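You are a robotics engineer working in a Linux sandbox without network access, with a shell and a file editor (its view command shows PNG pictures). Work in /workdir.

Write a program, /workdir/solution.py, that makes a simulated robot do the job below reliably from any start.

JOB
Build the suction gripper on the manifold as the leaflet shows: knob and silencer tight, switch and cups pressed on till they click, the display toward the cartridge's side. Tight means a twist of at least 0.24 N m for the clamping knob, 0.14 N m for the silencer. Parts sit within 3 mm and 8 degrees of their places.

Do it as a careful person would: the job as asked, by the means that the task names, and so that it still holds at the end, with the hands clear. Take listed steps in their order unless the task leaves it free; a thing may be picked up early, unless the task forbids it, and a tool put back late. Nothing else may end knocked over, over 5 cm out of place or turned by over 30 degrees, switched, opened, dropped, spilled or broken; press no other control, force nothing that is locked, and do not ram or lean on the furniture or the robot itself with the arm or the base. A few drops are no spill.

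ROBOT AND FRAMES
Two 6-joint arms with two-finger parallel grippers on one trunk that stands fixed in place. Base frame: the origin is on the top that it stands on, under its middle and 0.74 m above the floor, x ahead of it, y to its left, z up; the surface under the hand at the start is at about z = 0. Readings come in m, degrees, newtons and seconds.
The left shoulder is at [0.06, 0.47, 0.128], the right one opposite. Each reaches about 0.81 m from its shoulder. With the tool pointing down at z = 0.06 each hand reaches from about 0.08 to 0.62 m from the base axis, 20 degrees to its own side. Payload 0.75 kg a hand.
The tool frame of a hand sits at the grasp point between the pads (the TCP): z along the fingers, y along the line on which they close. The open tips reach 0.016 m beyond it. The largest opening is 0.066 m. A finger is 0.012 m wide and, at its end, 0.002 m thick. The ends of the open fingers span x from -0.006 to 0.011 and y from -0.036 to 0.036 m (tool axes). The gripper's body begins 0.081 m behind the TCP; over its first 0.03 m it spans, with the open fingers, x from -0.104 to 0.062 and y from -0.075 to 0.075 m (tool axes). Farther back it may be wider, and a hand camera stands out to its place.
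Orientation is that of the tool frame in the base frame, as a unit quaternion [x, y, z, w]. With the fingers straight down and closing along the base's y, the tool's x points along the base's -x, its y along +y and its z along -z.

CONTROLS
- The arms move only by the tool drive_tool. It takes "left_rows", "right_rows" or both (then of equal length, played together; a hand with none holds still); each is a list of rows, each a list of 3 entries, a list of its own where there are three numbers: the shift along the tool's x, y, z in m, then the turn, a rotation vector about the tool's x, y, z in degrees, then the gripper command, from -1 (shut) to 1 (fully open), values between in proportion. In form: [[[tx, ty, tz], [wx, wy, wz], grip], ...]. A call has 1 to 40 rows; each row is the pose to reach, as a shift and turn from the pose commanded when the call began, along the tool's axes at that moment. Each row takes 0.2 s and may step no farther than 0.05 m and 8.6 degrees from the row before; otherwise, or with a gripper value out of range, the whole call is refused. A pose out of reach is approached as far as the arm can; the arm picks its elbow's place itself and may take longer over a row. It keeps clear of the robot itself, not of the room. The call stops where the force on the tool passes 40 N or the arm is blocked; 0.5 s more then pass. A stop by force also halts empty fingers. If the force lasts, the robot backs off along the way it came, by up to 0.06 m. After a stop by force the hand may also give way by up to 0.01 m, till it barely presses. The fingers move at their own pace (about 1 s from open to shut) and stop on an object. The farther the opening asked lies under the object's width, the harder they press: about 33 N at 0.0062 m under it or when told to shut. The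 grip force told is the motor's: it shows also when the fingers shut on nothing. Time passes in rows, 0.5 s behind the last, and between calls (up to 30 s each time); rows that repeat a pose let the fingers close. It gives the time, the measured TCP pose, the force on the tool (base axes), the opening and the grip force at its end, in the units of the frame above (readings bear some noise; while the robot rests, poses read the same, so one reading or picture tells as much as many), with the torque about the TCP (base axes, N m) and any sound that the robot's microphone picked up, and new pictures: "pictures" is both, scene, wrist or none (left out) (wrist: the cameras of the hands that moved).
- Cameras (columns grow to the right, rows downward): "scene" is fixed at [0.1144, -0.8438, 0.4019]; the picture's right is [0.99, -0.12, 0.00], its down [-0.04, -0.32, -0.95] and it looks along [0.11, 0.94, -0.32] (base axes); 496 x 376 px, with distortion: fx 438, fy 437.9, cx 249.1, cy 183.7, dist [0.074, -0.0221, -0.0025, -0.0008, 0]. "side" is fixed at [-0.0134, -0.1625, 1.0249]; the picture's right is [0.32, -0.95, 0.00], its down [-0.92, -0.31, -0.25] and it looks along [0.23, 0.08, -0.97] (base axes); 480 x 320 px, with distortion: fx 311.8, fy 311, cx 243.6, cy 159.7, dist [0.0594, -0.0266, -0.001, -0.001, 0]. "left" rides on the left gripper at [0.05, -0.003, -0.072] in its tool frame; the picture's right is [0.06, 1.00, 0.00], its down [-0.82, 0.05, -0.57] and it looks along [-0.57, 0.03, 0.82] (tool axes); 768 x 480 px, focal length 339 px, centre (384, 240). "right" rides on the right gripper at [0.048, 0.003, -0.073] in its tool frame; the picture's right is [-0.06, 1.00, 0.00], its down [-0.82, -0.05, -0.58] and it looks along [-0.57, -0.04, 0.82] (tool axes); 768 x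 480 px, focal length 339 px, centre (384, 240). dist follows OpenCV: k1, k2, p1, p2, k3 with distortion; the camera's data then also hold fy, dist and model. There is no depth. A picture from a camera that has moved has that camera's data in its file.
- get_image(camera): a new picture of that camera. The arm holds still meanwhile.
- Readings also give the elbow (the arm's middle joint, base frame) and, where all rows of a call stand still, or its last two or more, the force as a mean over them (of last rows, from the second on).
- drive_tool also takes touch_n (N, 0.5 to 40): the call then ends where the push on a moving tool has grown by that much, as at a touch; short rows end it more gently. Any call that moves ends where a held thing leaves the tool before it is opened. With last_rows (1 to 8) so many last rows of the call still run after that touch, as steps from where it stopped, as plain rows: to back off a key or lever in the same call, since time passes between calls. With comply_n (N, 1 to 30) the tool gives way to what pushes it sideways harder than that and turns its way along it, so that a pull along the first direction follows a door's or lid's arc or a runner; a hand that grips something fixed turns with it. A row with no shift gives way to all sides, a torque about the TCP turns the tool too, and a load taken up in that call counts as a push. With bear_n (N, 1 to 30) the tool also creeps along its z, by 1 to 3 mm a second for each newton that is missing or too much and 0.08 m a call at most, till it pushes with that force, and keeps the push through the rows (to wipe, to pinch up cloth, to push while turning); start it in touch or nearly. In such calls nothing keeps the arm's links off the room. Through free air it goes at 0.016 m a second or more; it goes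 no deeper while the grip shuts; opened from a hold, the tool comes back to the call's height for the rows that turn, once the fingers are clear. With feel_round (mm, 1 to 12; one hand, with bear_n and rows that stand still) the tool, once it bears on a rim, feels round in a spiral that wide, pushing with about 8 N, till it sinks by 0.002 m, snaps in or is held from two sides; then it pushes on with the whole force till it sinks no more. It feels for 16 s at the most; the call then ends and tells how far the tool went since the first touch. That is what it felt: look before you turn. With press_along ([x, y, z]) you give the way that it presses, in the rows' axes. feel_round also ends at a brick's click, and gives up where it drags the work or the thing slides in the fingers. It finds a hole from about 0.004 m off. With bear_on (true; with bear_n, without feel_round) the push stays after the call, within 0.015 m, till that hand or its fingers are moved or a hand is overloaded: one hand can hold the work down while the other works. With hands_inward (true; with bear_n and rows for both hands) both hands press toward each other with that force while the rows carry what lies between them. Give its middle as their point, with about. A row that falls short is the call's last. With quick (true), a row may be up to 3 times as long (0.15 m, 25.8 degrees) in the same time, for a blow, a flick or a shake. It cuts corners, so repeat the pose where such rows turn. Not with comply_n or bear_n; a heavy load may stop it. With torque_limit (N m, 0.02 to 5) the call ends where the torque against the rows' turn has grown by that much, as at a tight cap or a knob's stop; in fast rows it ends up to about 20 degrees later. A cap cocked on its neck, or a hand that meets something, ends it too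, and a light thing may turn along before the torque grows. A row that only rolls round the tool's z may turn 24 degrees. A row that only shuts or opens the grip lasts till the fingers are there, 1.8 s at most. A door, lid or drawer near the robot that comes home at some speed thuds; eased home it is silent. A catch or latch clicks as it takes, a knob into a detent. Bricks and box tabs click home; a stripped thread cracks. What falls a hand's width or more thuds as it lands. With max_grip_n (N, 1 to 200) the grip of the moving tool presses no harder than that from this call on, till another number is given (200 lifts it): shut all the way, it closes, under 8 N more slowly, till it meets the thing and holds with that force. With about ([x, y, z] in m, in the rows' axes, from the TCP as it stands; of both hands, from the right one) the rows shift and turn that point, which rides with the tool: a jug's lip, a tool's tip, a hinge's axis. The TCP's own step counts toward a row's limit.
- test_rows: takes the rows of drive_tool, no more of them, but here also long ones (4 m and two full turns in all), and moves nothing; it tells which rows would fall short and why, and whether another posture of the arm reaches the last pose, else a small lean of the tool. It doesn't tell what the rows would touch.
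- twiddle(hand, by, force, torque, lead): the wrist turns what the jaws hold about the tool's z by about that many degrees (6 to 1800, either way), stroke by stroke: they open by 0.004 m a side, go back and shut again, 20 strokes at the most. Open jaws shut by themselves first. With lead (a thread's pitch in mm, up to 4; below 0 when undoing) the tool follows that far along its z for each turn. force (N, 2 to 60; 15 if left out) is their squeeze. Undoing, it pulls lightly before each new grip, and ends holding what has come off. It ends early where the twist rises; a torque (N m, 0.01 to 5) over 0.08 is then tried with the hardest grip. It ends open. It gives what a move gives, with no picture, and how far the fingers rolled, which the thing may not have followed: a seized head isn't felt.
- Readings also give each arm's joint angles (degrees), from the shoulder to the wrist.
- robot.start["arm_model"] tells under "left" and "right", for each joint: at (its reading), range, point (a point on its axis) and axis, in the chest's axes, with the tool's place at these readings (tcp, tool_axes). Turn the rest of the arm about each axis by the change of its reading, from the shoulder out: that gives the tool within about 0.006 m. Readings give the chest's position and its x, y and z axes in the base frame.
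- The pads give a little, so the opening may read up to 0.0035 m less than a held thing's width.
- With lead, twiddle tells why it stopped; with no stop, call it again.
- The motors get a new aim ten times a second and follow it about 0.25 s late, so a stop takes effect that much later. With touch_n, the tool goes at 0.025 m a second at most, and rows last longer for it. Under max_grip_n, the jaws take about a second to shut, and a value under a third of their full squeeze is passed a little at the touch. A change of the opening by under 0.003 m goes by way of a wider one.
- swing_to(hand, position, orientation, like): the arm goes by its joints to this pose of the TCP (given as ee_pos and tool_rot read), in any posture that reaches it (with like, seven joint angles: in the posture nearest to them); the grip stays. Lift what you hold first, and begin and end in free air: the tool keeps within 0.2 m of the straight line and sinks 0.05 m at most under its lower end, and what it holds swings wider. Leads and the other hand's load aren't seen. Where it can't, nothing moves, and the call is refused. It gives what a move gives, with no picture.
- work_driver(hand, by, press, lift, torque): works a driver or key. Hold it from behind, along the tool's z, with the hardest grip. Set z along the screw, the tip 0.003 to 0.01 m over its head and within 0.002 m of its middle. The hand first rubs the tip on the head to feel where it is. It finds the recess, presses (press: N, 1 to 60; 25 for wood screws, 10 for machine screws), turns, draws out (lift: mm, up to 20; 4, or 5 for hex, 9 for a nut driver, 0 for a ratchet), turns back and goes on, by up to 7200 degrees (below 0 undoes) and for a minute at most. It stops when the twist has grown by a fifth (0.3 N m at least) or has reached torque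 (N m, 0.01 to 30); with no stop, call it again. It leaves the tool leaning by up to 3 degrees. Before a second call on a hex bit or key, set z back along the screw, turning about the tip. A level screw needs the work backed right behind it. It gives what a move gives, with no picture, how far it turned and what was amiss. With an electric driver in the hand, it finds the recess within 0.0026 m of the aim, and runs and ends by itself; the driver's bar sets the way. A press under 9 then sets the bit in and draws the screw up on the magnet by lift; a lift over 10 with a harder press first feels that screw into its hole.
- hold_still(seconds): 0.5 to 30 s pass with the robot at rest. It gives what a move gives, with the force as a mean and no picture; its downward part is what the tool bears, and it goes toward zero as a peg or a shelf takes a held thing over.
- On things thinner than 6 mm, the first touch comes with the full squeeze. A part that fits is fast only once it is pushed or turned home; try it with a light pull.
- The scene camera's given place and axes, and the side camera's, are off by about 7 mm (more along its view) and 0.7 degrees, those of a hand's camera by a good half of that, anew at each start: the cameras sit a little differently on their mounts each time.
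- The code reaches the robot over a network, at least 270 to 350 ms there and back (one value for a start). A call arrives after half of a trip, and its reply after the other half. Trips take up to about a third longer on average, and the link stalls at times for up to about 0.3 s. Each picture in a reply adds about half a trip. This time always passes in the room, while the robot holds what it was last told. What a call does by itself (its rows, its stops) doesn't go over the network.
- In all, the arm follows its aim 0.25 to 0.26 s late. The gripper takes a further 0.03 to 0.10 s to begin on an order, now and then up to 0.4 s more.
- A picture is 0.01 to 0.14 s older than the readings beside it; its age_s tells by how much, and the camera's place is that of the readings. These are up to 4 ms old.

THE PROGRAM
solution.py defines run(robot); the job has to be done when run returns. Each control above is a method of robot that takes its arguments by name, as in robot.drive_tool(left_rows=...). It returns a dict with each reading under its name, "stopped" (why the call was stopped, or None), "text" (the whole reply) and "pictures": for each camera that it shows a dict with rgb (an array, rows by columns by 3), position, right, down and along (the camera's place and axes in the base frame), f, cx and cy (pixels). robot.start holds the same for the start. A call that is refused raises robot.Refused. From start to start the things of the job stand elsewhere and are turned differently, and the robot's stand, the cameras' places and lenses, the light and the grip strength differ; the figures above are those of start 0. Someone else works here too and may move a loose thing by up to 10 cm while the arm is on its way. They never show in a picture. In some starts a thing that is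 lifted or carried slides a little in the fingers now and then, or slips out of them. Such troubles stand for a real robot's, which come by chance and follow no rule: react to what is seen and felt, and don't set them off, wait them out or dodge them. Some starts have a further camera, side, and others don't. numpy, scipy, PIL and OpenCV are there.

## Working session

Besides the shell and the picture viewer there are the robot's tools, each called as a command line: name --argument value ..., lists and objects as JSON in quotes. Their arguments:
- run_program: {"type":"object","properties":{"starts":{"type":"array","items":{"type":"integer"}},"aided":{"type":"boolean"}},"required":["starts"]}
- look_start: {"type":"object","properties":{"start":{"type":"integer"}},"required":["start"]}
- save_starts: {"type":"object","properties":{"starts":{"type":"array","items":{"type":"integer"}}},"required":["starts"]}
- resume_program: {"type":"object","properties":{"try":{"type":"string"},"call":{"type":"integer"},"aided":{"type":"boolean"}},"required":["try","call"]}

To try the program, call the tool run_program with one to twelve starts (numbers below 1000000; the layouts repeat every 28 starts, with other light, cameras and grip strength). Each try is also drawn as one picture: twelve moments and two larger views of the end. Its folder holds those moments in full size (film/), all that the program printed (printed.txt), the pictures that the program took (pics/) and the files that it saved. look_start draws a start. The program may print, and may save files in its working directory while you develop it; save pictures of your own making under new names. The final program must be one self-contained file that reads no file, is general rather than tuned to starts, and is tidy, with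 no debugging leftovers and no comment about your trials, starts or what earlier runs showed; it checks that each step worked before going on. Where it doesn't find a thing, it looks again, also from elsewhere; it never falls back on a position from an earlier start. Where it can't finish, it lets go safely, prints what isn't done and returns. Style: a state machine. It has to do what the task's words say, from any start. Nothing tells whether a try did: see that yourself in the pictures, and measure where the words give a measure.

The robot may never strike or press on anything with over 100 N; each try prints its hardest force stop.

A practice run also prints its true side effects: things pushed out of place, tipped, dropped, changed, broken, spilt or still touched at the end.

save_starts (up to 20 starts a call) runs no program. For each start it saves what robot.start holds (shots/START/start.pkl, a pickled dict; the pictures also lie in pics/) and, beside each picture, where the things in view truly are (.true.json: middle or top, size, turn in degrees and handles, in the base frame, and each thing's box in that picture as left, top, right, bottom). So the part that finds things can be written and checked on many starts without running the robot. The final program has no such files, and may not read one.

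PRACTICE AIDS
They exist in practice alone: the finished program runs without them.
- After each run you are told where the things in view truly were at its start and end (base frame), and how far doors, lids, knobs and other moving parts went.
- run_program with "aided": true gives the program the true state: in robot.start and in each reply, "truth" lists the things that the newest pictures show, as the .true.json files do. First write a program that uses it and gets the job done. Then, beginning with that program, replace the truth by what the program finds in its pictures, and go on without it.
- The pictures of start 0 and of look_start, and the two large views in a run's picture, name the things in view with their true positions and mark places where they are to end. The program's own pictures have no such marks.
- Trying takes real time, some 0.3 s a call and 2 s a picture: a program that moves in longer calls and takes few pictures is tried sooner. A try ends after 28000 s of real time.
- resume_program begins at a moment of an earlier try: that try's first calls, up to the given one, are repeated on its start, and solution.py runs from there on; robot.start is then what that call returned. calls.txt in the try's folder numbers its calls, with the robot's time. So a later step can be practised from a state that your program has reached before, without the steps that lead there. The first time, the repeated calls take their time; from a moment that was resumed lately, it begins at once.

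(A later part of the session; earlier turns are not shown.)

```bash
cd /workdir && cat src/p8_job.py
```

```text
# ---------------------------------------------------------------- the state machine


class Job:
    """Each state is a method that does one step, checks it, and returns the next state."""

    SURVEY = ((540, 50, -90), (460, 70, 45), (300, 70, -45), (180, 120, -45), (180, 80, 45),
              (160, 30, 0), (220, 20, -45), (420, 20, 45), (380, 10, 45), (380, -10, 90))
    ROUND_MANIFOLD = ((230, 0, 30), (200, -60, 10), (190, -120, 0), (210, -45, 35), (190, 0, 0),
                      (210, 45, 35), (190, 60, 5), (190, 120, 0))
    ROUND_SWITCH = [(230, yaw, 25) for yaw in (0, 70, 140, 105, -70, -105, -140)]
    PATIENCE, TWIST_ALLOWANCE, DITHER = 7, 0.14, (0, 0, -1.4, 1.4)

    def __init__(self, robot):
        self.robot = robot
        self.arms = [Arm(robot, side) for side in MIRROR]
        self.scene = Scene(self.arms)
        self.planner = Planner(self.arms, self.scene)
        self.arm, self.move, self.lost, self.views = None, None, None, []
        self.surveys = self.setbacks = self.moves = 0

    def run(self):
        state = self.survey
        state = getattr(self, 'first', state)  #dbg
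        while state:
            checkpoint(self, state)  #dbg
            try:
                state = state()
            except (Setback, self.robot.Refused) as setback:
                print(f"Setback: {setback}.")
                say('SETBACK', setback)  #dbg
                self.setbacks += 1
                state = self.recover if self.setbacks < 2 * self.PATIENCE else None
        for kind, number in self.scene.open_seats():
            print(f"Not done: {kind.name} {number + 1} of {len(kind.seats)} is not mounted.")

    # -- looking round

    def use(self, arm):
        """Makes an arm the working one, and parks the other on its own side."""
        if self.arm is not arm:
            other = self.arms[1 - self.arms.index(arm)]
            other.travel(self.overhead(other, 300, 0))
        self.arm, arm.command_known = arm, False

    def overhead(self, arm, radius, azimuth, yaw=0):
        kinematics = arm.kinematics
        x, y, _ = kinematics.shoulder + heading(kinematics.sign * azimuth) * radius
        return kinematics.within_reach(tool_pose((x, y, 230), kinematics.sign * (azimuth + yaw)))

    def look_at(self, target, viewpoints):
        """Yields pictures of a target, clear of the fingers, from the viewpoints in reach."""
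        kinematics = self.arm.kinematics
        azimuth = bearing(target - kinematics.shoulder)
        terrain, hand = Terrain(self.scene, self.scene.solids()), np.concatenate(hand_points(OPEN))
        for distance, yaw, pitch in viewpoints:
            pose = (tool_pose(target, azimuth + yaw, pitch) @ turn(y=-22) @ shift(z=-distance)
                    @ turn(y=22) @ shift(-48, 0, 73))
            for lean in range(0, 60, 2):
                leaned = turned_about(pose, target, -lean * heading(azimuth + 90))
                leaned[2, 3] = max(leaned[2, 3], 150)
                if (kinematics.margin(leaned) > 1 and leaned[2, 2] < -0.7
                        and terrain.crowding(leaned[None], hand) == 0):
                    self.arm.travel(leaned)
                    yield self.arm.look()
                    break

    def survey(self):
        """Both hands take pictures of the whole table, from other angles at each new try."""
        self.views = []
        for arm in self.arms:
            self.use(arm)
            arm.gap = OPEN
            for radius, azimuth, yaw in self.SURVEY:
                arm.travel(self.overhead(arm, radius, azimuth, wrap(yaw + 80 * self.surveys, 240)))
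                self.views.append(arm.look())
                note('view', tag='survey')  #dbg
        self.surveys += 1
        return self.search if self.arm.wood is not None else self.calibrate

    def calibrate(self):
        scene, calibration = self.scene, self.scene.calibration
        for arm in self.arms:
            fits = {view: fit_fingers(view) for view in self.views if view.arm is arm}
            calibration.add_fingers(*max(fits.items(), key=lambda item: item[1].quality))
        calibration.solve()
        for view in self.views:
            view.place()
            if fit := spot_manifold(view):
                calibration.add_manifold(view, fit)
        say('spotted', [s[0].side for s in calibration.sightings])  #dbg
        if not calibration.sightings:
            return self.survey if self.surveys < 3 else self.finish
        calibration.solve()
        for arm in reversed(self.arms):
            self.use(arm)
            for view in self.look_at(apply(scene.manifold, Z_AXIS * TOP), self.ROUND_MANIFOLD):
                note('view', tag='calib')  #dbg
                self.views.append(view)
                fit = fit_manifold(view, scene.manifold, reaches=(14, 10, 6, 4, 3, 2.5))
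                if fit.quality > 0.62 or (fit := spot_manifold(view)):
                    calibration.add_manifold(view, fit)
                    calibration.solve()
        say('calibrated', [s[0].side[0] for s in calibration.sightings], calibration.place, np.array([length(m) for m, _ in calibration.equations()]).round(1))  #dbg
        note('cal', place=calibration.place, cal=[a.kinematics.calibration for a in self.arms], mount=[a.mount for a in self.arms])  #dbg
        for view in self.views:
            view.place()
        for arm in self.arms:
            arm.wood = table_colour([view for view in self.views if view.arm is arm])
        scene.map_borders(self.views)
        return self.search

    def search(self):
        self.scene.search(self.views)
        self.scene.search_seat(self.views)
        self.scene.map_clutter(self.views)
        TRUE_COMPARE(self.scene)  #dbg
        if not self.scene.missing():
            self.surveys = 0
        return self.choose

    def look_near(self):
        """Looks for a lost thing round the place where it last was."""
        place, self.lost = self.lost.middle * (1, 1, 0), None
        views = list(self.look_at(place, [(300, yaw, 0) for yaw in (-130, -45, 45, 130)]))
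        self.scene.search(views)
        self.scene.search_seat(views)
        self.scene.search(views, TOP)
        TRUE_COMPARE(self.scene)  #dbg
        return self.choose

    def inspect(self):
        """Looks at the switch from the side until its display shows; failing that, moves it."""
        switch, views = self.scene.loose(SWITCH)[0], []
        self.use(min(self.arms, key=lambda arm: length(arm.kinematics.shoulder - switch.middle)))
        for view in self.look_at(switch.middle, self.ROUND_SWITCH):
            if self.scene.sight(switch, [view], 12):
                views.append(view)
                self.scene.find_display(switch, views)
                if switch.side_known and len(views) > 1:
                    return self.choose
        switch.side_known = False
        self.move = views and self.planner.next_move(switch, 0, may_mount=False)
        if not self.move:
            self.forget(switch, "did not show its display")
        return self.reach

    def choose(self):
        """Plans the next move, in the order of the leaflet."""
        scene, planner, self.move = self.scene, self.planner, None
        if not scene.open_seats():
            return self.review
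        kind, number = scene.open_seats()[0]
        if self.setbacks < self.PATIENCE and scene.missing():
            if self.surveys < (2 if scene.loose(kind) else 4):
                return self.survey
        if self.setbacks >= self.PATIENCE or self.moves > 70 or not scene.loose(kind):
            return self.finish
        if not all(thing.side_known for thing in scene.loose(kind)):
            return self.inspect
        clearings = (planner.next_move(thing, 0, may_mount=False) for thing in scene.loose()
                     if thing.kind is not kind and not scene.mounted(CROSS, 0)
                     and planner.in_the_way(thing))
        moves = (planner.next_move(thing, number) for thing in scene.loose(kind))
        self.move = next(filter(None, clearings), None) or min(
            filter(None, moves), key=lambda move: (not move.is_begun, move.cost), default=None)
        if not self.move:
            self.forget(scene.loose(kind)[0], "lies where no hand can take it")
        say('PLAN', self.move.thing.kind.name, self.move.arm.side, 'seat', self.move.seat, 'cost', self.move.cost, np.array(self.move.info), 'from', self.move.thing.middle, 'to', self.move.goal[:3, 3])  #dbg
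        return self.reach

    # -- picking and carrying

    def sighted(self, reach):
        """Looks at the thing that is to be picked; forgets it if it is no longer there."""
        if not self.scene.sight(self.move.thing, [self.arm.look()], reach):
            self.forget(self.move.thing, "is not where it was")

    def reach(self):
        move, arm, thing = self.move, self.move.arm, self.move.thing
        self.use(arm)
        self.moves += 1
        arm.gap = OPEN
        arm.travel(shift(z=25) @ move.grasp_pose @ shift(z=-55))
        self.sighted(16)
        top = apply(thing.pose, move.kind.shape.corners)[:, 2].max()
        above = shift(z=top + 22 - move.grasp_pose[2, 3])
        arm.grip(move.width + Stance.PLAY)
        arm.glide(above @ move.grasp_pose)
        self.sighted(8)
        arm.steer(move.pinch, apply(above @ move.grasp_pose, move.pinch), (2, 2, 4))
        return self.grasp

    def grasp(self):
        move, arm, thing = self.move, self.arm, self.move.thing
        arm.glide(shift(z=3) @ move.grasp_pose, 10)
        self.sighted(5)
        arm.steer(move.pinch, apply(move.grasp_pose, move.pinch), (0.9, 0.9, 1.3))
        move.origin = thing.pose @ move.spin
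        move.held = inverse(arm.pose) @ move.origin
        axis = move.held[:3, 2]
        move.held = turned_about(move.held, move.pinch, rotation_between(axis, axis * (1, 0, 1)))
        move.held[1, 3] -= move.pinch[1]
        arm.heard = ""
        arm.grip(0, max_grip_n=200)
        say('gripped', arm.opening, move.width)  #dbg
        if not -4.5 < arm.opening - move.width < 1:
            raise Setback(f"the fingers did not close well on the {move.kind.name}")
        move.holding = True
        if move.is_begun:
            self.aim()
            return self.tighten if move.kind.torque else self.insert
        self.find_held(arm.look())
        return self.carry

    def find_held(self, view):
        """Sees how the part sits in the fingers, in which it may have slid."""
        move = self.move
        if view.opening < move.width / 2:
            raise Setback(f"the {move.kind.name} slipped out of the fingers")
        fit = fit_held(view, move.kind, view.tool @ move.held)
        say('held', fit.quality, fit.count, to_twist(shift(*-move.pinch) @ inverse(view.tool) @ fit.pose @ inverse(move.held) @ shift(*move.pinch)), 'open', view.opening)  #dbg
        note('view', tag='held', things=[(move.kind.name, fit.pose)], prior=view.tool @ move.held)  #dbg
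        if fit.quality > 0.4:
            move.held = inverse(view.tool) @ fit.pose
        move.thing.pose = view.tool @ move.held
        TRUE_REPORT(self.scene, move.thing)  #dbg

    def carry(self):
        move, arm = self.move, self.arm
        arm.glide(shift(z=25) @ arm.pose, 10)
        arm.travel(move.tool_at(move.depth + 25))
        return self.set_down if move.seat is None else self.align

    def set_down(self):
        move, arm = self.move, self.arm
        self.find_held(arm.look())
        arm.glide(move.tool_at(5), 8)
        arm.steer(move.foot, move.goal[:3, 3] - Z_AXIS * 0.7, (5, 5, 0.9), tries=3)
        move.thing.pose = shift(*(apply(arm.pose, move.foot) - move.goal[:3, 3])[:2]) @ move.goal
        return self.release

    # -- mounting

    def aim(self):
        """Sees the held part and its seat in one picture."""
        move, view = self.move, self.arm.look()
        self.find_held(view)
        seat = self.scene.see_seat(move.kind, move.seat, view)
        spin = bearing((inverse(seat) @ move.goal)[:3, 0])
        move.goal = seat @ turn(z=spin if move.kind.is_round else 90 * round(spin / 90))

    def align(self):
        """Brings the held part in line with its seat, just short of touching it."""
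        move, arm, way = self.move, self.arm, abs(self.move.way)
        self.aim()
        arm.glide(move.tool_at(move.depth + 8), 6)
        arm.steer(move.foot, apply(move.goal, Z_AXIS * (move.depth + 7)), 1.2 + 1.5 * way)
        self.aim()
        least_sure = unit(np.cross(arm.pose[:3, 1], move.way))
        target = apply(move.goal, Z_AXIS * (move.depth + 3.5))
        target += least_sure * self.DITHER[move.tries]
        for tolerance in (0.9, 1.2, 2):
            arm.steer(move.foot, target, 0.5 + 1.2 * way, tries=12, until=self.on_thread)
            arm.relax()
            self.report('aligned')  #dbg
            miss = (target - apply(arm.pose, move.foot)) * (1 - way)
            if length(miss) < tolerance or self.on_thread():
                return self.insert
        raise Setback(f"the {move.kind.name} did not come in line with its seat")
    def report(self, text):  #dbg
        say(text, to_twist(inverse(self.move.goal) @ self.arm.pose @ self.move.held), 'F', self.arm.force, 'open', self.arm.opening)  #dbg

    def height(self):
        """How far the held part is from its seat, along its way in."""
        return apply(inverse(self.move.goal) @ self.arm.pose, self.move.foot)[2]

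    def on_thread(self):
        """Whether the held part has a thread and has dipped into its mate."""
        return self.move.kind.torque and self.height() < self.move.depth - 0.8

    def push(self, distance, force, rows=3):
        """Sends the held part on toward its seat, and adds a force to that."""
        arm, foot, way = self.arm, self.move.foot, -self.move.goal[:3, 2]
        change = arm.step_for(way * distance, foot) + arm.strain_for(way * force, foot)
        arm.ramp(change, rows)
        self.report('pushed %.1f %.1f' % (distance, force))  #dbg

    def wiggle(self, force):
        """Pushes the part's foot round to all sides, so that it slips off a rim."""
        move, arm = self.move, self.arm
        ways = heading(np.arange(10) * 45.0) @ move.goal[:3, :3].T
        strains = [arm.strain_for(way * force, move.foot) for way in ways]
        arm.drive([*(arm.command + strains), arm.command])
        self.report('wiggled')  #dbg

    def insert(self):
        """Sets the part into the mouth of its seat, with a light push."""
        kind = self.move.kind
        entered = kind.depth - (0.8 if kind.torque else 3.5)
        self.push(max(0, self.height() - kind.depth + 6), 2, 3)
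        for force in (2.5, 4, 5.5):
            if self.height() > entered and "snap" not in self.arm.heard:
                self.wiggle(force)
        if self.height() > entered + 1 and "snap" not in self.arm.heard:
            raise Setback(f"the {kind.name} did not find its way in")
        return self.screw if kind.torque else self.slide if kind is CARTRIDGE else self.press

    def slide(self):
        """Slides the cartridge along its bore, shaking it free where it jams."""
        move, arm, jams = self.move, self.arm, 0
        while (before := self.height()) > 4:
            target = move.tool_at(max(0, before - 12))
            change = arm.kinematics.readings_for(target) - arm.kinematics.readings_for(arm.pose)
            arm.ramp(change * (0.5 if jams else 1), 3)
            self.report('slid')  #dbg
            if self.height() > before - 2:
                self.wiggle(5)
            jams = jams + 1 if self.height() > before - 2 else 0
            if jams > 3:
                raise Setback("the cartridge jammed in its bore")
        return self.press

    def press(self):
        """Presses the part home, harder step by step, and checks how deep it sits."""
        arm, kind = self.arm, self.move.kind
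        if kind is not CARTRIDGE:
            self.push(kind.depth - 6, 0, 2)
        for _ in range(round(kind.force / 5)):
            if "snap" in arm.heard:
                break
            self.push(0, 5, 2)
            if "snap" not in arm.heard and (kind.clicks or self.height() > 2):
                self.wiggle(3)
        if "snap" not in arm.heard if kind.clicks else kind.force and self.height() > 4:
            raise Setback(f"the {kind.name} did not go home")
        return self.release

    def screw(self):
        """Turns the part by one stroke, a short one if the wrist's axis is not the screw's."""
        move, arm = self.move, self.arm
        if move.turned > 2100:
            raise Setback(f"the {move.kind.name} did not get tight")
        in_line = angle_between(-arm.pose[:3, 2], move.way) < 4 and abs(move.pinch[0]) < 3
        stroke = min(280 if in_line else 100 if move.turned else 45, 140 - arm.rolled)
        arm.relax(-1.5 * move.way)
        snug = arm.roll(stroke, 8, torque_limit=0.12)
        self.regrip(-105 if snug else -140)
        move.turned += max(stroke, 45)
        return self.tighten if snug else self.screw

    def regrip(self, roll):
        """Lets go of a part on its thread, rolls the wrist back and takes it on its axis."""
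        move, arm, kind = self.move, self.arm, self.move.kind
        arm.grip(move.width + Stance.PLAY)
        arm.roll(roll - arm.rolled, 23)
        move.held, target = inverse(kind.grasps[kind.pitches == 0][0]), kind.pinch + Z_AXIS * 2
        if not move.turned or arm.joints[2] < STEADY_ELBOW - 3:
            upright = turn(*rotation_between(-arm.pose[:3, 2], move.way)) @ arm.pose
            arm.glide(shift(*apply(move.goal, target) - apply(upright, move.pinch)) @ upright)
        arm.steer(move.pinch, apply(move.goal, target), (0.9, 0.9, 2.2))
        arm.grip(0)
        say('  regrip', arm.opening, angle_between(-arm.pose[:3, 2], move.way))  #dbg
        if arm.opening < move.width - 6:
            raise Setback(f"the {kind.name} has left its thread")

    def tighten(self):
        """Turns on in small steps till the wrist shows the twist and an allowance for friction."""
        arm, twists = self.arm, [0.0, 0.0]
        arm.relax()
        _S['log'].truth and (arm.look(), say('YAW', [t['yaw'] for t in true_things(self.move.kind.name)]))  #dbg
        for _ in range(18):
            arm.roll(2.5, 3)
            twists.append(arm.twist)
            if np.mean(twists[-3:]) > self.move.kind.torque + self.TWIST_ALLOWANCE:
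                say('TIGHT', self.move.kind.name, np.array(twists), self.move.turned)  #dbg
                return self.release
            if len(twists) > 8 and np.mean(twists[-6:]) < 0.11:
                break
        return self.screw

    def release(self):
        move, arm, thing = self.move, self.arm, self.move.thing
        if move.seat is not None:
            thing.seat, thing.pose = move.seat, self.scene.seat(move.kind, move.seat)
        move.holding = False
        arm.relax()
        self.report('eased')  #dbg
        arm.grip(move.width + Stance.PLAY)
        self.report('let go')  #dbg
        arm.glide(shift(z=65) @ arm.pose)
        return self.check

    def check(self):
        """Looks whether the part has stayed where it was put, in doubt from more sides."""
        thing = self.move.thing
        self.arm.grip(OPEN)
        if thing.seat is None:
            self.sighted(12)
        else:
            view = self.arm.look()
            if self.scene.mounted(CROSS, 0):
                self.scene.see_cross(view)
            if not self.scene.seat_shows(thing, view):
                self.verify([thing])
            self.setbacks = 0
        TRUE_REPORT(self.scene, thing)  #dbg
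        return self.choose

    def verify(self, things):
        """Looks at the build from several sides, and forgets a part that is not in its seat."""
        top, verdicts = apply(self.scene.manifold, Z_AXIS * 80), []
        for view in self.look_at(top, [(260, yaw, 30) for yaw in (-50, 0, 50)]):
            verdicts.append([self.scene.seat_shows(thing, view) for thing in things])
        for thing, verdict in zip(things, zip(*verdicts)):
            if False in verdict and True not in verdict:
                self.forget(thing, "is not in its seat")

    # -- setbacks and the end

    def forget(self, thing, reason):
        self.scene.things.remove(thing)
        self.lost = thing
        raise Setback(f"the {thing.kind.name} {reason}")

    def recover(self):
        """Tries again with a part that is still held; else lifts the empty hand clear."""
        move, arm = self.move, self.arm
        arm.grip(arm.gap)
        if move and move.holding and arm.gap == 0 and arm.opening > 4 and move.tries < 6:
            move.tries += 1
            return self.back_out
        if move and move.holding:
            move.thing.pose, move.holding, self.lost = arm.pose @ move.held, False, move.thing
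            self.scene.things.remove(move.thing)
        elif move and move.thing in self.scene.loose():
            self.scene.failures.append(move.grasp_pose)
        arm.grip(max(arm.opening, move.width + Stance.PLAY if move else OPEN))
        arm.travel(shift(z=max(0, CLEAR - arm.pose[2, 3])) @ arm.pose)
        arm.gap = OPEN
        return self.look_near if self.lost else self.choose

    def back_out(self):
        """Draws the part off its seat, for a new try or to put it back, unless its thread holds."""
        move, arm = self.move, self.arm
        move.turned = 0
        if length(apply(arm.pose, move.foot) - move.goal[:3, 3]) < move.depth + 20:
            if move.kind.torque and move.seat is not None:
                arm.steer(move.foot, apply(move.goal, Z_AXIS * (move.depth + 6)), 2.5, tries=4)
                self.find_held(arm.look())
                if self.height() < move.depth:
                    self.regrip(-140)
                    return self.screw
            arm.glide(shift(*move.way * (move.depth + 15 - self.height())) @ arm.pose, 8)
        if move.tries >= len(self.DITHER) and move.goal is not move.origin:
            self.scene.failures.append(move.tool_at(0))
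            move.goal, move.seat = move.origin, None
        return self.carry

    def review(self):
        self.verify(self.scene.things)
        return self.finish

    def finish(self):
        self.arm.travel(self.overhead(self.arm, 300, 0))


def run(robot):
    Job(robot).run()
```

```bash
cd /workdir && cat src/p6_scene.py
```

```text
# ---------------------------------------------------------------- what stands where

CELL = 2.0
TABLE = (-160, -650, 0) + np.dstack([*np.mgrid[:450, :650] * CELL, np.zeros((450, 650))])


def table_cells(points):
    cells = ((points[..., :2] - TABLE[0, 0, :2]) / CELL + 0.5).astype(np.int32)
    return np.clip(cells, 0, np.array(TABLE.shape[:2], np.int32) - 1)


def table_colour(views):
    ground = TABLE[130:330:4, 100:550:4]
    pixels = [view.sample(view.smooth, ground)[view.sample(np.uint8(view.clear), ground) > 0]
              for view in views]
    return np.float32(np.median(np.concatenate(pixels), 0))


class Thing:
    """A part; seat is the number of the seat that it is mounted on, or None while it is loose."""

    def __init__(self, kind, pose):
        self.kind, self.pose, self.seat = kind, pose, None
        self.side_known = kind is not SWITCH

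    @property
    def middle(self):
        return apply(self.pose, self.kind.shape.middle)


class Scene:
    """What is known about the table."""

    def __init__(self, arms):
        self.calibration, self.things, self.failures = Calibration(arms), [], []
        self.leaflet, self.clutter = np.zeros((2, *TABLE.shape[:2]))
        self.fixtures = [(Shape([cone(0, 110, 52, 52, DARK), cone(0, 400, 30, 30)]), np.eye(4))]
        self.in_reach = np.zeros(TABLE.shape[:2], bool)
        for arm in arms:
            foot = shift(*arm.kinematics.shoulder[:2])
            base = [cone(0, 14, 108, 108, DARK), cone(0, 200, 70, 70, DARK),
                    box((-220, 0), (-108, 108), (0, 14), DARK)]
            self.fixtures.append((Shape(base), foot))
            self.in_reach |= (length(TABLE - foot[:3, 3]) < 700) & (abs(TABLE[..., 1]) < 590)

    @property
    def manifold(self):
        return self.calibration.manifold

    def seat(self, kind, number):
        cross = kind in (PLUNGER, CUP) and self.mounted(CROSS, 0)
        frame = cross.pose @ inverse(CROSS.seats[0]) if cross else self.manifold
        return frame @ kind.seats[number]

    def mounted(self, kind, number):
        return next((t for t in self.things if t.kind is kind and t.seat == number), None)

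    def loose(self, kind=None):
        return [t for t in self.things if t.seat is None and kind in (None, t.kind)]

    def open_seats(self):
        return [(kind, number) for kind in KINDS for number in range(len(kind.seats))
                if not self.mounted(kind, number)]

    def missing(self):
        """The kinds of which fewer parts are known than the build needs."""
        return [kind for kind in KINDS
                if sum(thing.kind is kind for thing in self.things) < len(kind.seats)]

    def solids(self, *without):
        things = [(t.kind.shape, t.pose) for t in self.things if t not in without]
        return things + self.fixtures + ([] if MANIFOLD in without else [(MANIFOLD, self.manifold)])

    def reserved(self):
        """The space that the rest of the build will take up, the cartridge's way in too."""
        solids = [(kind.shape, self.seat(kind, number)) for kind, number in self.open_seats()]
        if not self.mounted(CARTRIDGE, 0):
            solids.append((Shape([box((-150, -32), (-32, 32), (0, 50))]), self.manifold))
        return solids

    def shares(self, views, level, colours, *without):
        """For each cell at a level, the share of the views that show one of the colours there."""
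        ground = TABLE + Z_AXIS * level
        votes, total = np.zeros((2, *TABLE.shape[:2]), np.float32)
        for view in views:
            known = view.outline(self.solids(*without), 3)
            colours_seen = np.maximum(view.colours, known * HIDDEN)
            seen = view.sample(colours_seen, ground, cv2.INTER_NEAREST, HIDDEN)
            weight = (seen != HIDDEN) * (300 / length(ground - view.eye)) ** 4
            votes += weight * np.isin(seen, colours)
            total += weight
        return votes / (total + 0.05)

    def map_borders(self, views):
        """Maps the table's edge behind the robot, and the leaflet behind the manifold."""
        covered = np.uint8(self.shares(views, 0, range(WOOD)) > 0.6)
        floor, leaflet = (cv2.morphologyEx(covered * side, cv2.MORPH_OPEN, np.ones((21, 51)))
                          for side in (TABLE[..., 0] < 0, TABLE[..., 0] > self.manifold[0, 3] + 60))
        self.in_reach &= cv2.dilate(floor, disc(5)) == 0
        self.leaflet = np.minimum(np.cumsum(np.maximum.accumulate(leaflet), 0) * CELL * 1.9, 270)
        if leaflet.any():
            hull = TABLE[tuple(cv2.convexHull(np.argwhere(leaflet).astype(np.int32))[:, 0].T)]
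            self.fixtures.append((Shape([Piece(np.r_[hull, hull + Z_AXIS], WHITE)]), np.eye(4)))

    def map_clutter(self, views):
        """Maps the holders, and whatever else is low and no known part."""
        covered = self.shares(views, 14, range(WOOD)) > 0.6
        self.clutter = cv2.morphologyEx(np.uint8(covered), cv2.MORPH_OPEN, disc(4)) * 17.0

    def search(self, views, floor=0.0):
        """Looks in some views for the parts that are missing, on the table or on the manifold."""
        for colour in sorted({kind.shape.colours[0] for kind in self.missing()}):
            kinds = [kind for kind in self.missing() if kind.shape.colours[0] == colour]
            finds = []
            for spot in self.spots(views, colour, min(kind.shape.radius for kind in kinds), floor):
                if len(near := self.nearest_views(views, spot + Z_AXIS * 15)) > 1:
                    things = [self.examine(kind, spot, near) for kind in kinds]
                    finds += [(rating, thing, near) for thing in things
                              if (rating := self.sight(thing, near, 4))]
            for _, thing, near in sorted(finds, key=lambda find: -find[0]):
                say('  find', thing.kind.name, _, thing.middle)  #dbg
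                is_new = all(length(thing.middle - known.middle) > 12 for known in self.things)
                if is_new and thing.kind in self.missing() and self.sight(thing, near, 4):
                    self.things.append(self.best_rest(thing.kind, thing.pose, near, floor))

    def spots(self, views, colour, radius, floor):
        """The places on a floor where the views agree most on a small patch of a colour."""
        levels = (18, 40, 62) if colour == WHITE and not floor else (floor + 10,)
        bearers = (MANIFOLD, self.mounted(CARTRIDGE, 0), self.mounted(CROSS, 0)) if floor else ()
        shares = np.mean([self.shares(views, level, [colour], *bearers) for level in levels], 0)
        patch, around = (cv2.GaussianBlur(shares, (0, 0), radius / CELL / n) for n in (4, 1))
        area = length(TABLE - self.manifold[:3, 3]) < 85 if floor else self.in_reach
        cells = peaks((patch - around) * area * (self.leaflet < 10), 0.04, 9)
        return TABLE[tuple(cells[:12].T)] + Z_AXIS * floor

    def search_seat(self, views):
        """Looks whether a missing part has stayed on the seat that it was meant for."""
        kind, number = self.open_seats()[0]
        if kind in self.missing():
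            seat = self.seat(kind, number)
            near = self.nearest_views(views, apply(seat, kind.pinch + Z_AXIS * 10))
            fits = [self.fit(Thing(kind, seat @ shift(z=height)), near)
                    for height in range(1, kind.depth + 1, 3)]
            fit = max(fits, key=lambda fit: fit.quality)
            say('seat search', kind.name, fit.quality, fit.count, near and Match(near, kind.shape, [fit.pose], 2).merit)  #dbg
            if (fit.quality > 0.48 and fit.count > 50
                    and Match(near, kind.shape, [fit.pose], 2).merit > 0):
                self.things.append(Thing(kind, fit.pose))

    def nearest_views(self, views, point):
        solids = self.solids()
        near = sorted([view for view in views if length(view.eye - point) < 600],
                      key=lambda view: length(view.eye - point))
        points = point + np.r_[heading(np.arange(4) * 90) * 12, [Z_AXIS * 12]]
        return list(itertools.islice((v for v in near if v.sees(points, solids).sum() > 2), 4))

    def examine(self, kind, spot, views):
        """The best guess at a part that rests in any way near a spot, maybe on a low thing."""
        match = Match(views[:3], kind.shape, shift(*spot) @ kind.lies, 24, self.solids())
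        poses = [shift(z=lift) @ match.pose for lift in (0, 7, 15)]
        return Thing(kind, Match(views, kind.shape, poses, 10, self.solids()).pose)

    def best_rest(self, kind, pose, views, floor):
        """Weighs the ways in which a found part may rest, on a floor or on a low thing."""
        thing = Thing(kind, pose)
        spot, rated = shift(*thing.middle[:2], floor), [(self.sight(thing, views, 4) - 0.25, thing)]
        for number, rest in enumerate(kind.rests[:4]):
            lies = kind.lies[length(kind.lies[:, 2] - rest[2]) < 0.01]
            end_for_end = lies[:, :2, 2] @ pose[:2, 2] < -1e-6
            for group in filter(len, (lies[~end_for_end], lies[end_for_end])):
                match = Match(views[:3], kind.shape, spot @ group, 32, self.solids())
                for lift in (0, 7, 15):
                    thing = Thing(kind, shift(z=lift) @ match.pose)
                    rating = self.sight(thing, views, 8) - lift / 80 - 0.08 * (number > 0)
                    if rating > 1.55:
                        return thing
                    rated.append((rating, thing))
        return max(rated, key=lambda pair: pair[0])[1]

    def fit(self, thing, views):
        return Fit(views, thing.kind.shape, thing.pose, shift(*thing.middle),
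                   (2, 2, 2, 0.3, 0.3, 1), self.solids(thing))

    def sight(self, thing, views, reach):
        """Corrects a loose thing's pose by some views; tells how well they show it, if at all."""
        shape, others = thing.kind.shape, self.solids(thing)
        upright = abs(thing.pose[2, 2]) > 0.97
        yaws = [0] if upright and thing.kind.is_round else [0, -6, 6]
        poses = [turned_about(thing.pose, thing.middle, Z_AXIS * yaw) for yaw in yaws]
        match = Match(views, shape, poses, reach, others)
        plain = match.merit > (0.45 if shape.colours[0] in (WHITE, DARK) else 0.25)
        pose = match.pose if plain else thing.pose
        tilt = 0.3 if len(views) == 1 or upright and thing.kind is not CROSS else 3
        fit = Fit(views, shape, pose, shift(*apply(pose, shape.middle)),
                  (3, 3, 1.5, tilt, tilt, max(yaws) + 0.1), others, (6, 4, 3, 2))
        len(views) == 1 and say('sight', thing.kind.name, match.merit, fit.quality, fit.count, apply(match.pose, shape.middle) - thing.middle, fit.twist)  #dbg
        len(views) == 1 and note('view', tag='sight', things=[(thing.kind.name, fit.pose)])  #dbg
        sharp = fit.quality > 0.55 and fit.count > 40 * len(views)
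        if not (sharp or plain and fit.quality > (0.4 if len(views) == 1 else 0.25)):
            return 0
        thing.pose = fit.pose
        return max(match.merit, 0) + fit.quality

    def find_display(self, switch, views):
        """Turns the switch's pose so that the display lies on the face that shows green."""
        ys, zs = np.meshgrid(np.arange(-7, 8), [28, 30, 32, 34, 14, 16, 18, 20])
        evidence = np.array([0.0, -0.3, 0.0, -0.3])
        for quarter, view in itertools.product(range(4), views):
            pose = switch.pose @ turn(z=90 * quarter)
            patch = apply(pose, np.dstack([0 * ys - 13.8 + quarter % 2 * 2, ys, zs]))
            facing = unit(patch[0, 7] - view.eye) @ pose[:3, 0]
            if facing > 0.15 and view.sees(patch.reshape(-1, 3), self.solids(switch)).all():
                green = np.log(view.sample(view.smooth, patch) + 12.0) @ (-1, 2, -1)
                contrast = (green[:4].mean() - green[4:].mean()) / 0.09 - 1
                evidence[quarter] += facing * np.clip(contrast, -1, 2)
        switch.pose = switch.pose @ turn(z=90 * evidence.argmax())
        switch.side_known = evidence.max() > np.sort(evidence)[-2] + 0.28
        say('display', evidence)  #dbg

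    def see_seat(self, kind, number, view):
        """Where a view shows a seat, going by the manifold or by the part that bears it."""
        bearer = (self.mounted(PLUNGER, number) if kind is CUP else
                  self.mounted(CROSS, 0) if kind in (KNOB, PLUNGER) else None)
        shape, pose = (bearer.kind.shape, bearer.pose) if bearer else (MANIFOLD, self.manifold)
        seat, others = self.seat(kind, number), self.solids(bearer or MANIFOLD)
        mouth = shift(*apply(seat, Z_AXIS * kind.depth))
        offsets = [np.zeros(3), *heading(np.arange(4) * 90) * 2]
        fits = [Fit([view], shape, shift(*offset) @ pose, mouth, (2, 2, 0.5, 0.3, 0.3, 1), others,
                    (8, 5, 3, 2)) for offset in offsets]
        fit = max(fits, key=lambda fit: fit.quality - length((fit.pose - pose)[:3, 3]) / 40)
        say('base', fit.quality, fit.count, to_twist(inverse(mouth) @ fit.pose @ inverse(pose) @ mouth), np.array([f.quality for f in fits]))  #dbg
        note('view', tag='base', things=[(bearer.kind.name if bearer else 'manifold', fit.pose)])  #dbg
        return fit.pose @ inverse(pose) @ seat if fit.quality > 0.45 else seat

    def see_cross(self, view):
        """Notes how far the cross plate has turned within its play on the boss."""
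        cross = self.mounted(CROSS, 0)
        fit = Fit([view], CROSS.shape, cross.pose, cross.pose, (2, 2, 1, 0.3, 0.3, 3),
                  self.solids(cross), (10, 8, 5, 3, 2))
        say('cross', fit.quality, fit.count, fit.twist)  #dbg
        if fit.quality > 0.6 and fit.count > 60:
            cross.pose = cross.pose @ turn(z=fit.twist[5])

    def seat_shows(self, thing, view):
        """Whether a view shows a mounted part where it belongs; None if it cannot tell."""
        fit = self.fit(thing, [view])
        say('in seat', thing.kind.name, fit.quality, fit.count, fit.twist)  #dbg
        note('view', tag='check', things=[(thing.kind.name, fit.pose)])  #dbg
        return None if fit.count < 25 else bool(fit.quality > 0.48 and length(fit.twist[:3]) < 4.5)
```

```bash
cd /workdir && cat dev/t50.py; cat dev/build.py; cat dev/ed.py; ls; ls runs 2>/dev/null | tail -30; df -h . | tail -1; nproc
```

```text
from rp import *
run='/workdir/runs/025_start162'
L,arms,V,M=load(run); N=notes(run); a=arms['left']
v=[v for v in V if v.n==359][0]; pose=[kw['things'][0][1] for n,k,kw in N if n==359 and k=='view'][0]
a.wood=table_colour([w for w in V[:36] if w.arm is a])
num=lambda f:int(f.split('/')[-1].split('_')[0])
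fs=sorted(glob.glob('/workdir/runs/031_start190/pics/*left.png'),key=num)[1:11]
W=[w for w in V if w.arm is a][:10]; old=table_colour(W)
for w,f in zip(W,fs): w.smooth=cv2.imread(f)[...,::-1].copy()
new=a.wood*table_colour(W)/old
PAL=np.uint8([[0,200,0],[0,0,255],[255,255,255],[255,255,0],[0,0,0],[128,128,128],[200,150,90],[255,0,255]]); T=[]
for n in (None,408,435,462,490,517,544):
    if n:
        a.wood=new; v.rgb=cv2.imread(f'/workdir/runs/031_start190/pics/{n}_left.png')[...,::-1].copy(); v.smooth=cv2.GaussianBlur(v.rgb,(0,0),.6); v.__dict__.pop('colours',None)
    m=Match([v],SWITCH.shape,[pose],8); f=Fit([v],SWITCH.shape,m.pose,shift(*apply(m.pose,SWITCH.shape.middle)),(3,3,1.5,.3,.3,6),(),(6,4,3,2))
    print(n,round(m.merit,2),round(f.quality,2),f.count,f.twist.round(1))
    im=v.rgb.copy(); e=moved_edges(f.pose,SWITCH.shape.edges_from(apply(inverse(f.pose),v.eye))); dots(im,v.project(e[:,:3]))
    T.append(np.vstack([im[90:270,280:490],PAL[v.colours][90:270,280:490]]))
cv2.imwrite('/workdir/v/a.png',cv2.resize(np.hstack(T[:4]),None,fx=2,fy=2,interpolation=0)[...,::-1])
import sys,glob,re
def source(final=False,extra=None):
    parts=[open(f).read().strip('\n') for f in sorted(glob.glob('/workdir/src/p*.py'))]
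    s='\n\n\n'.join(parts)+'\n'
    if final: return ''.join(l for l in s.splitlines(True) if not l.rstrip().endswith('#dbg'))
    s+='\n\n'+open('/workdir/dev/harness.py').read()
    if extra: s+='\n\n'+open(extra).read()
    return s+'\n\nif "run" in globals(): run = _wrap(run)\n'
if __name__=='__main__':
    a=sys.argv[1] if len(sys.argv)>1 else None
    if a=='resume':   # build.py resume RUN CALL [exp.py]
        import pickle,base64
        f=open(sorted(glob.glob(f'/workdir/runs/{sys.argv[2]}'))[-1]+'/notes.pkl','rb'); N=[]
        while True:
            try: N.append(pickle.load(f))
            except Exception: break
        st=[kw for n,k,kw in N if k=='state' and n==int(sys.argv[3])][0]
        body=open(sys.argv[4]).read() if len(sys.argv)>4 else f"def go(job): job.first = job.{st['name']}; job.run()"
        open('/tmp/resume.py','w').write(f"import base64\n{body}\ndef run(robot):\n    go(thaw(base64.b64decode({base64.b64encode(st['job'])!r})))\n"); a='/tmp/resume.py'; print(st['name'])
    s=source(a=='final',None if a=='final' else a); compile(s,'solution.py','exec'); open('/workdir/solution.py','w').write(s); open('/workdir/dev/sol.py','w').write(source()); print(len(s.splitlines()),'lines')
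def sub(f,a,b,n=1):
    f='/workdir/src/'+f if '/' not in f else f
    s=open(f).read(); assert a in s,(f,a); open(f,'w').write(s.replace(a,b) if n==0 else s.replace(a,b,n))
def between(f,a,b,new):
    "replace from the start of a up to the start of b (None: end of file)"
    f='/workdir/src/'+f if '/' not in f else f
    s=open(f).read(); i=s.index(a); j=len(s) if b is None else s.index(b,i+1); open(f,'w').write(s[:i]+new+s[j:])
dev
pics
runs
shots
snap
solution.py
src
start0
v
028_start142
029_start147
029_start148
029_start149
029_start150
029_start151
029_start152
029_start153
029_start154
029_start155
029_start156
029_start157
029_start158
030_start147
030_start149
030_start152
030_start154
031_start187
031_start188
031_start189
031_start190
031_start191
031_start192
031_start193
031_start194
031_start195
031_start196
031_start197
031_start198
032_start189
/dev/vda        252G   20G   62G  25% /
2
```

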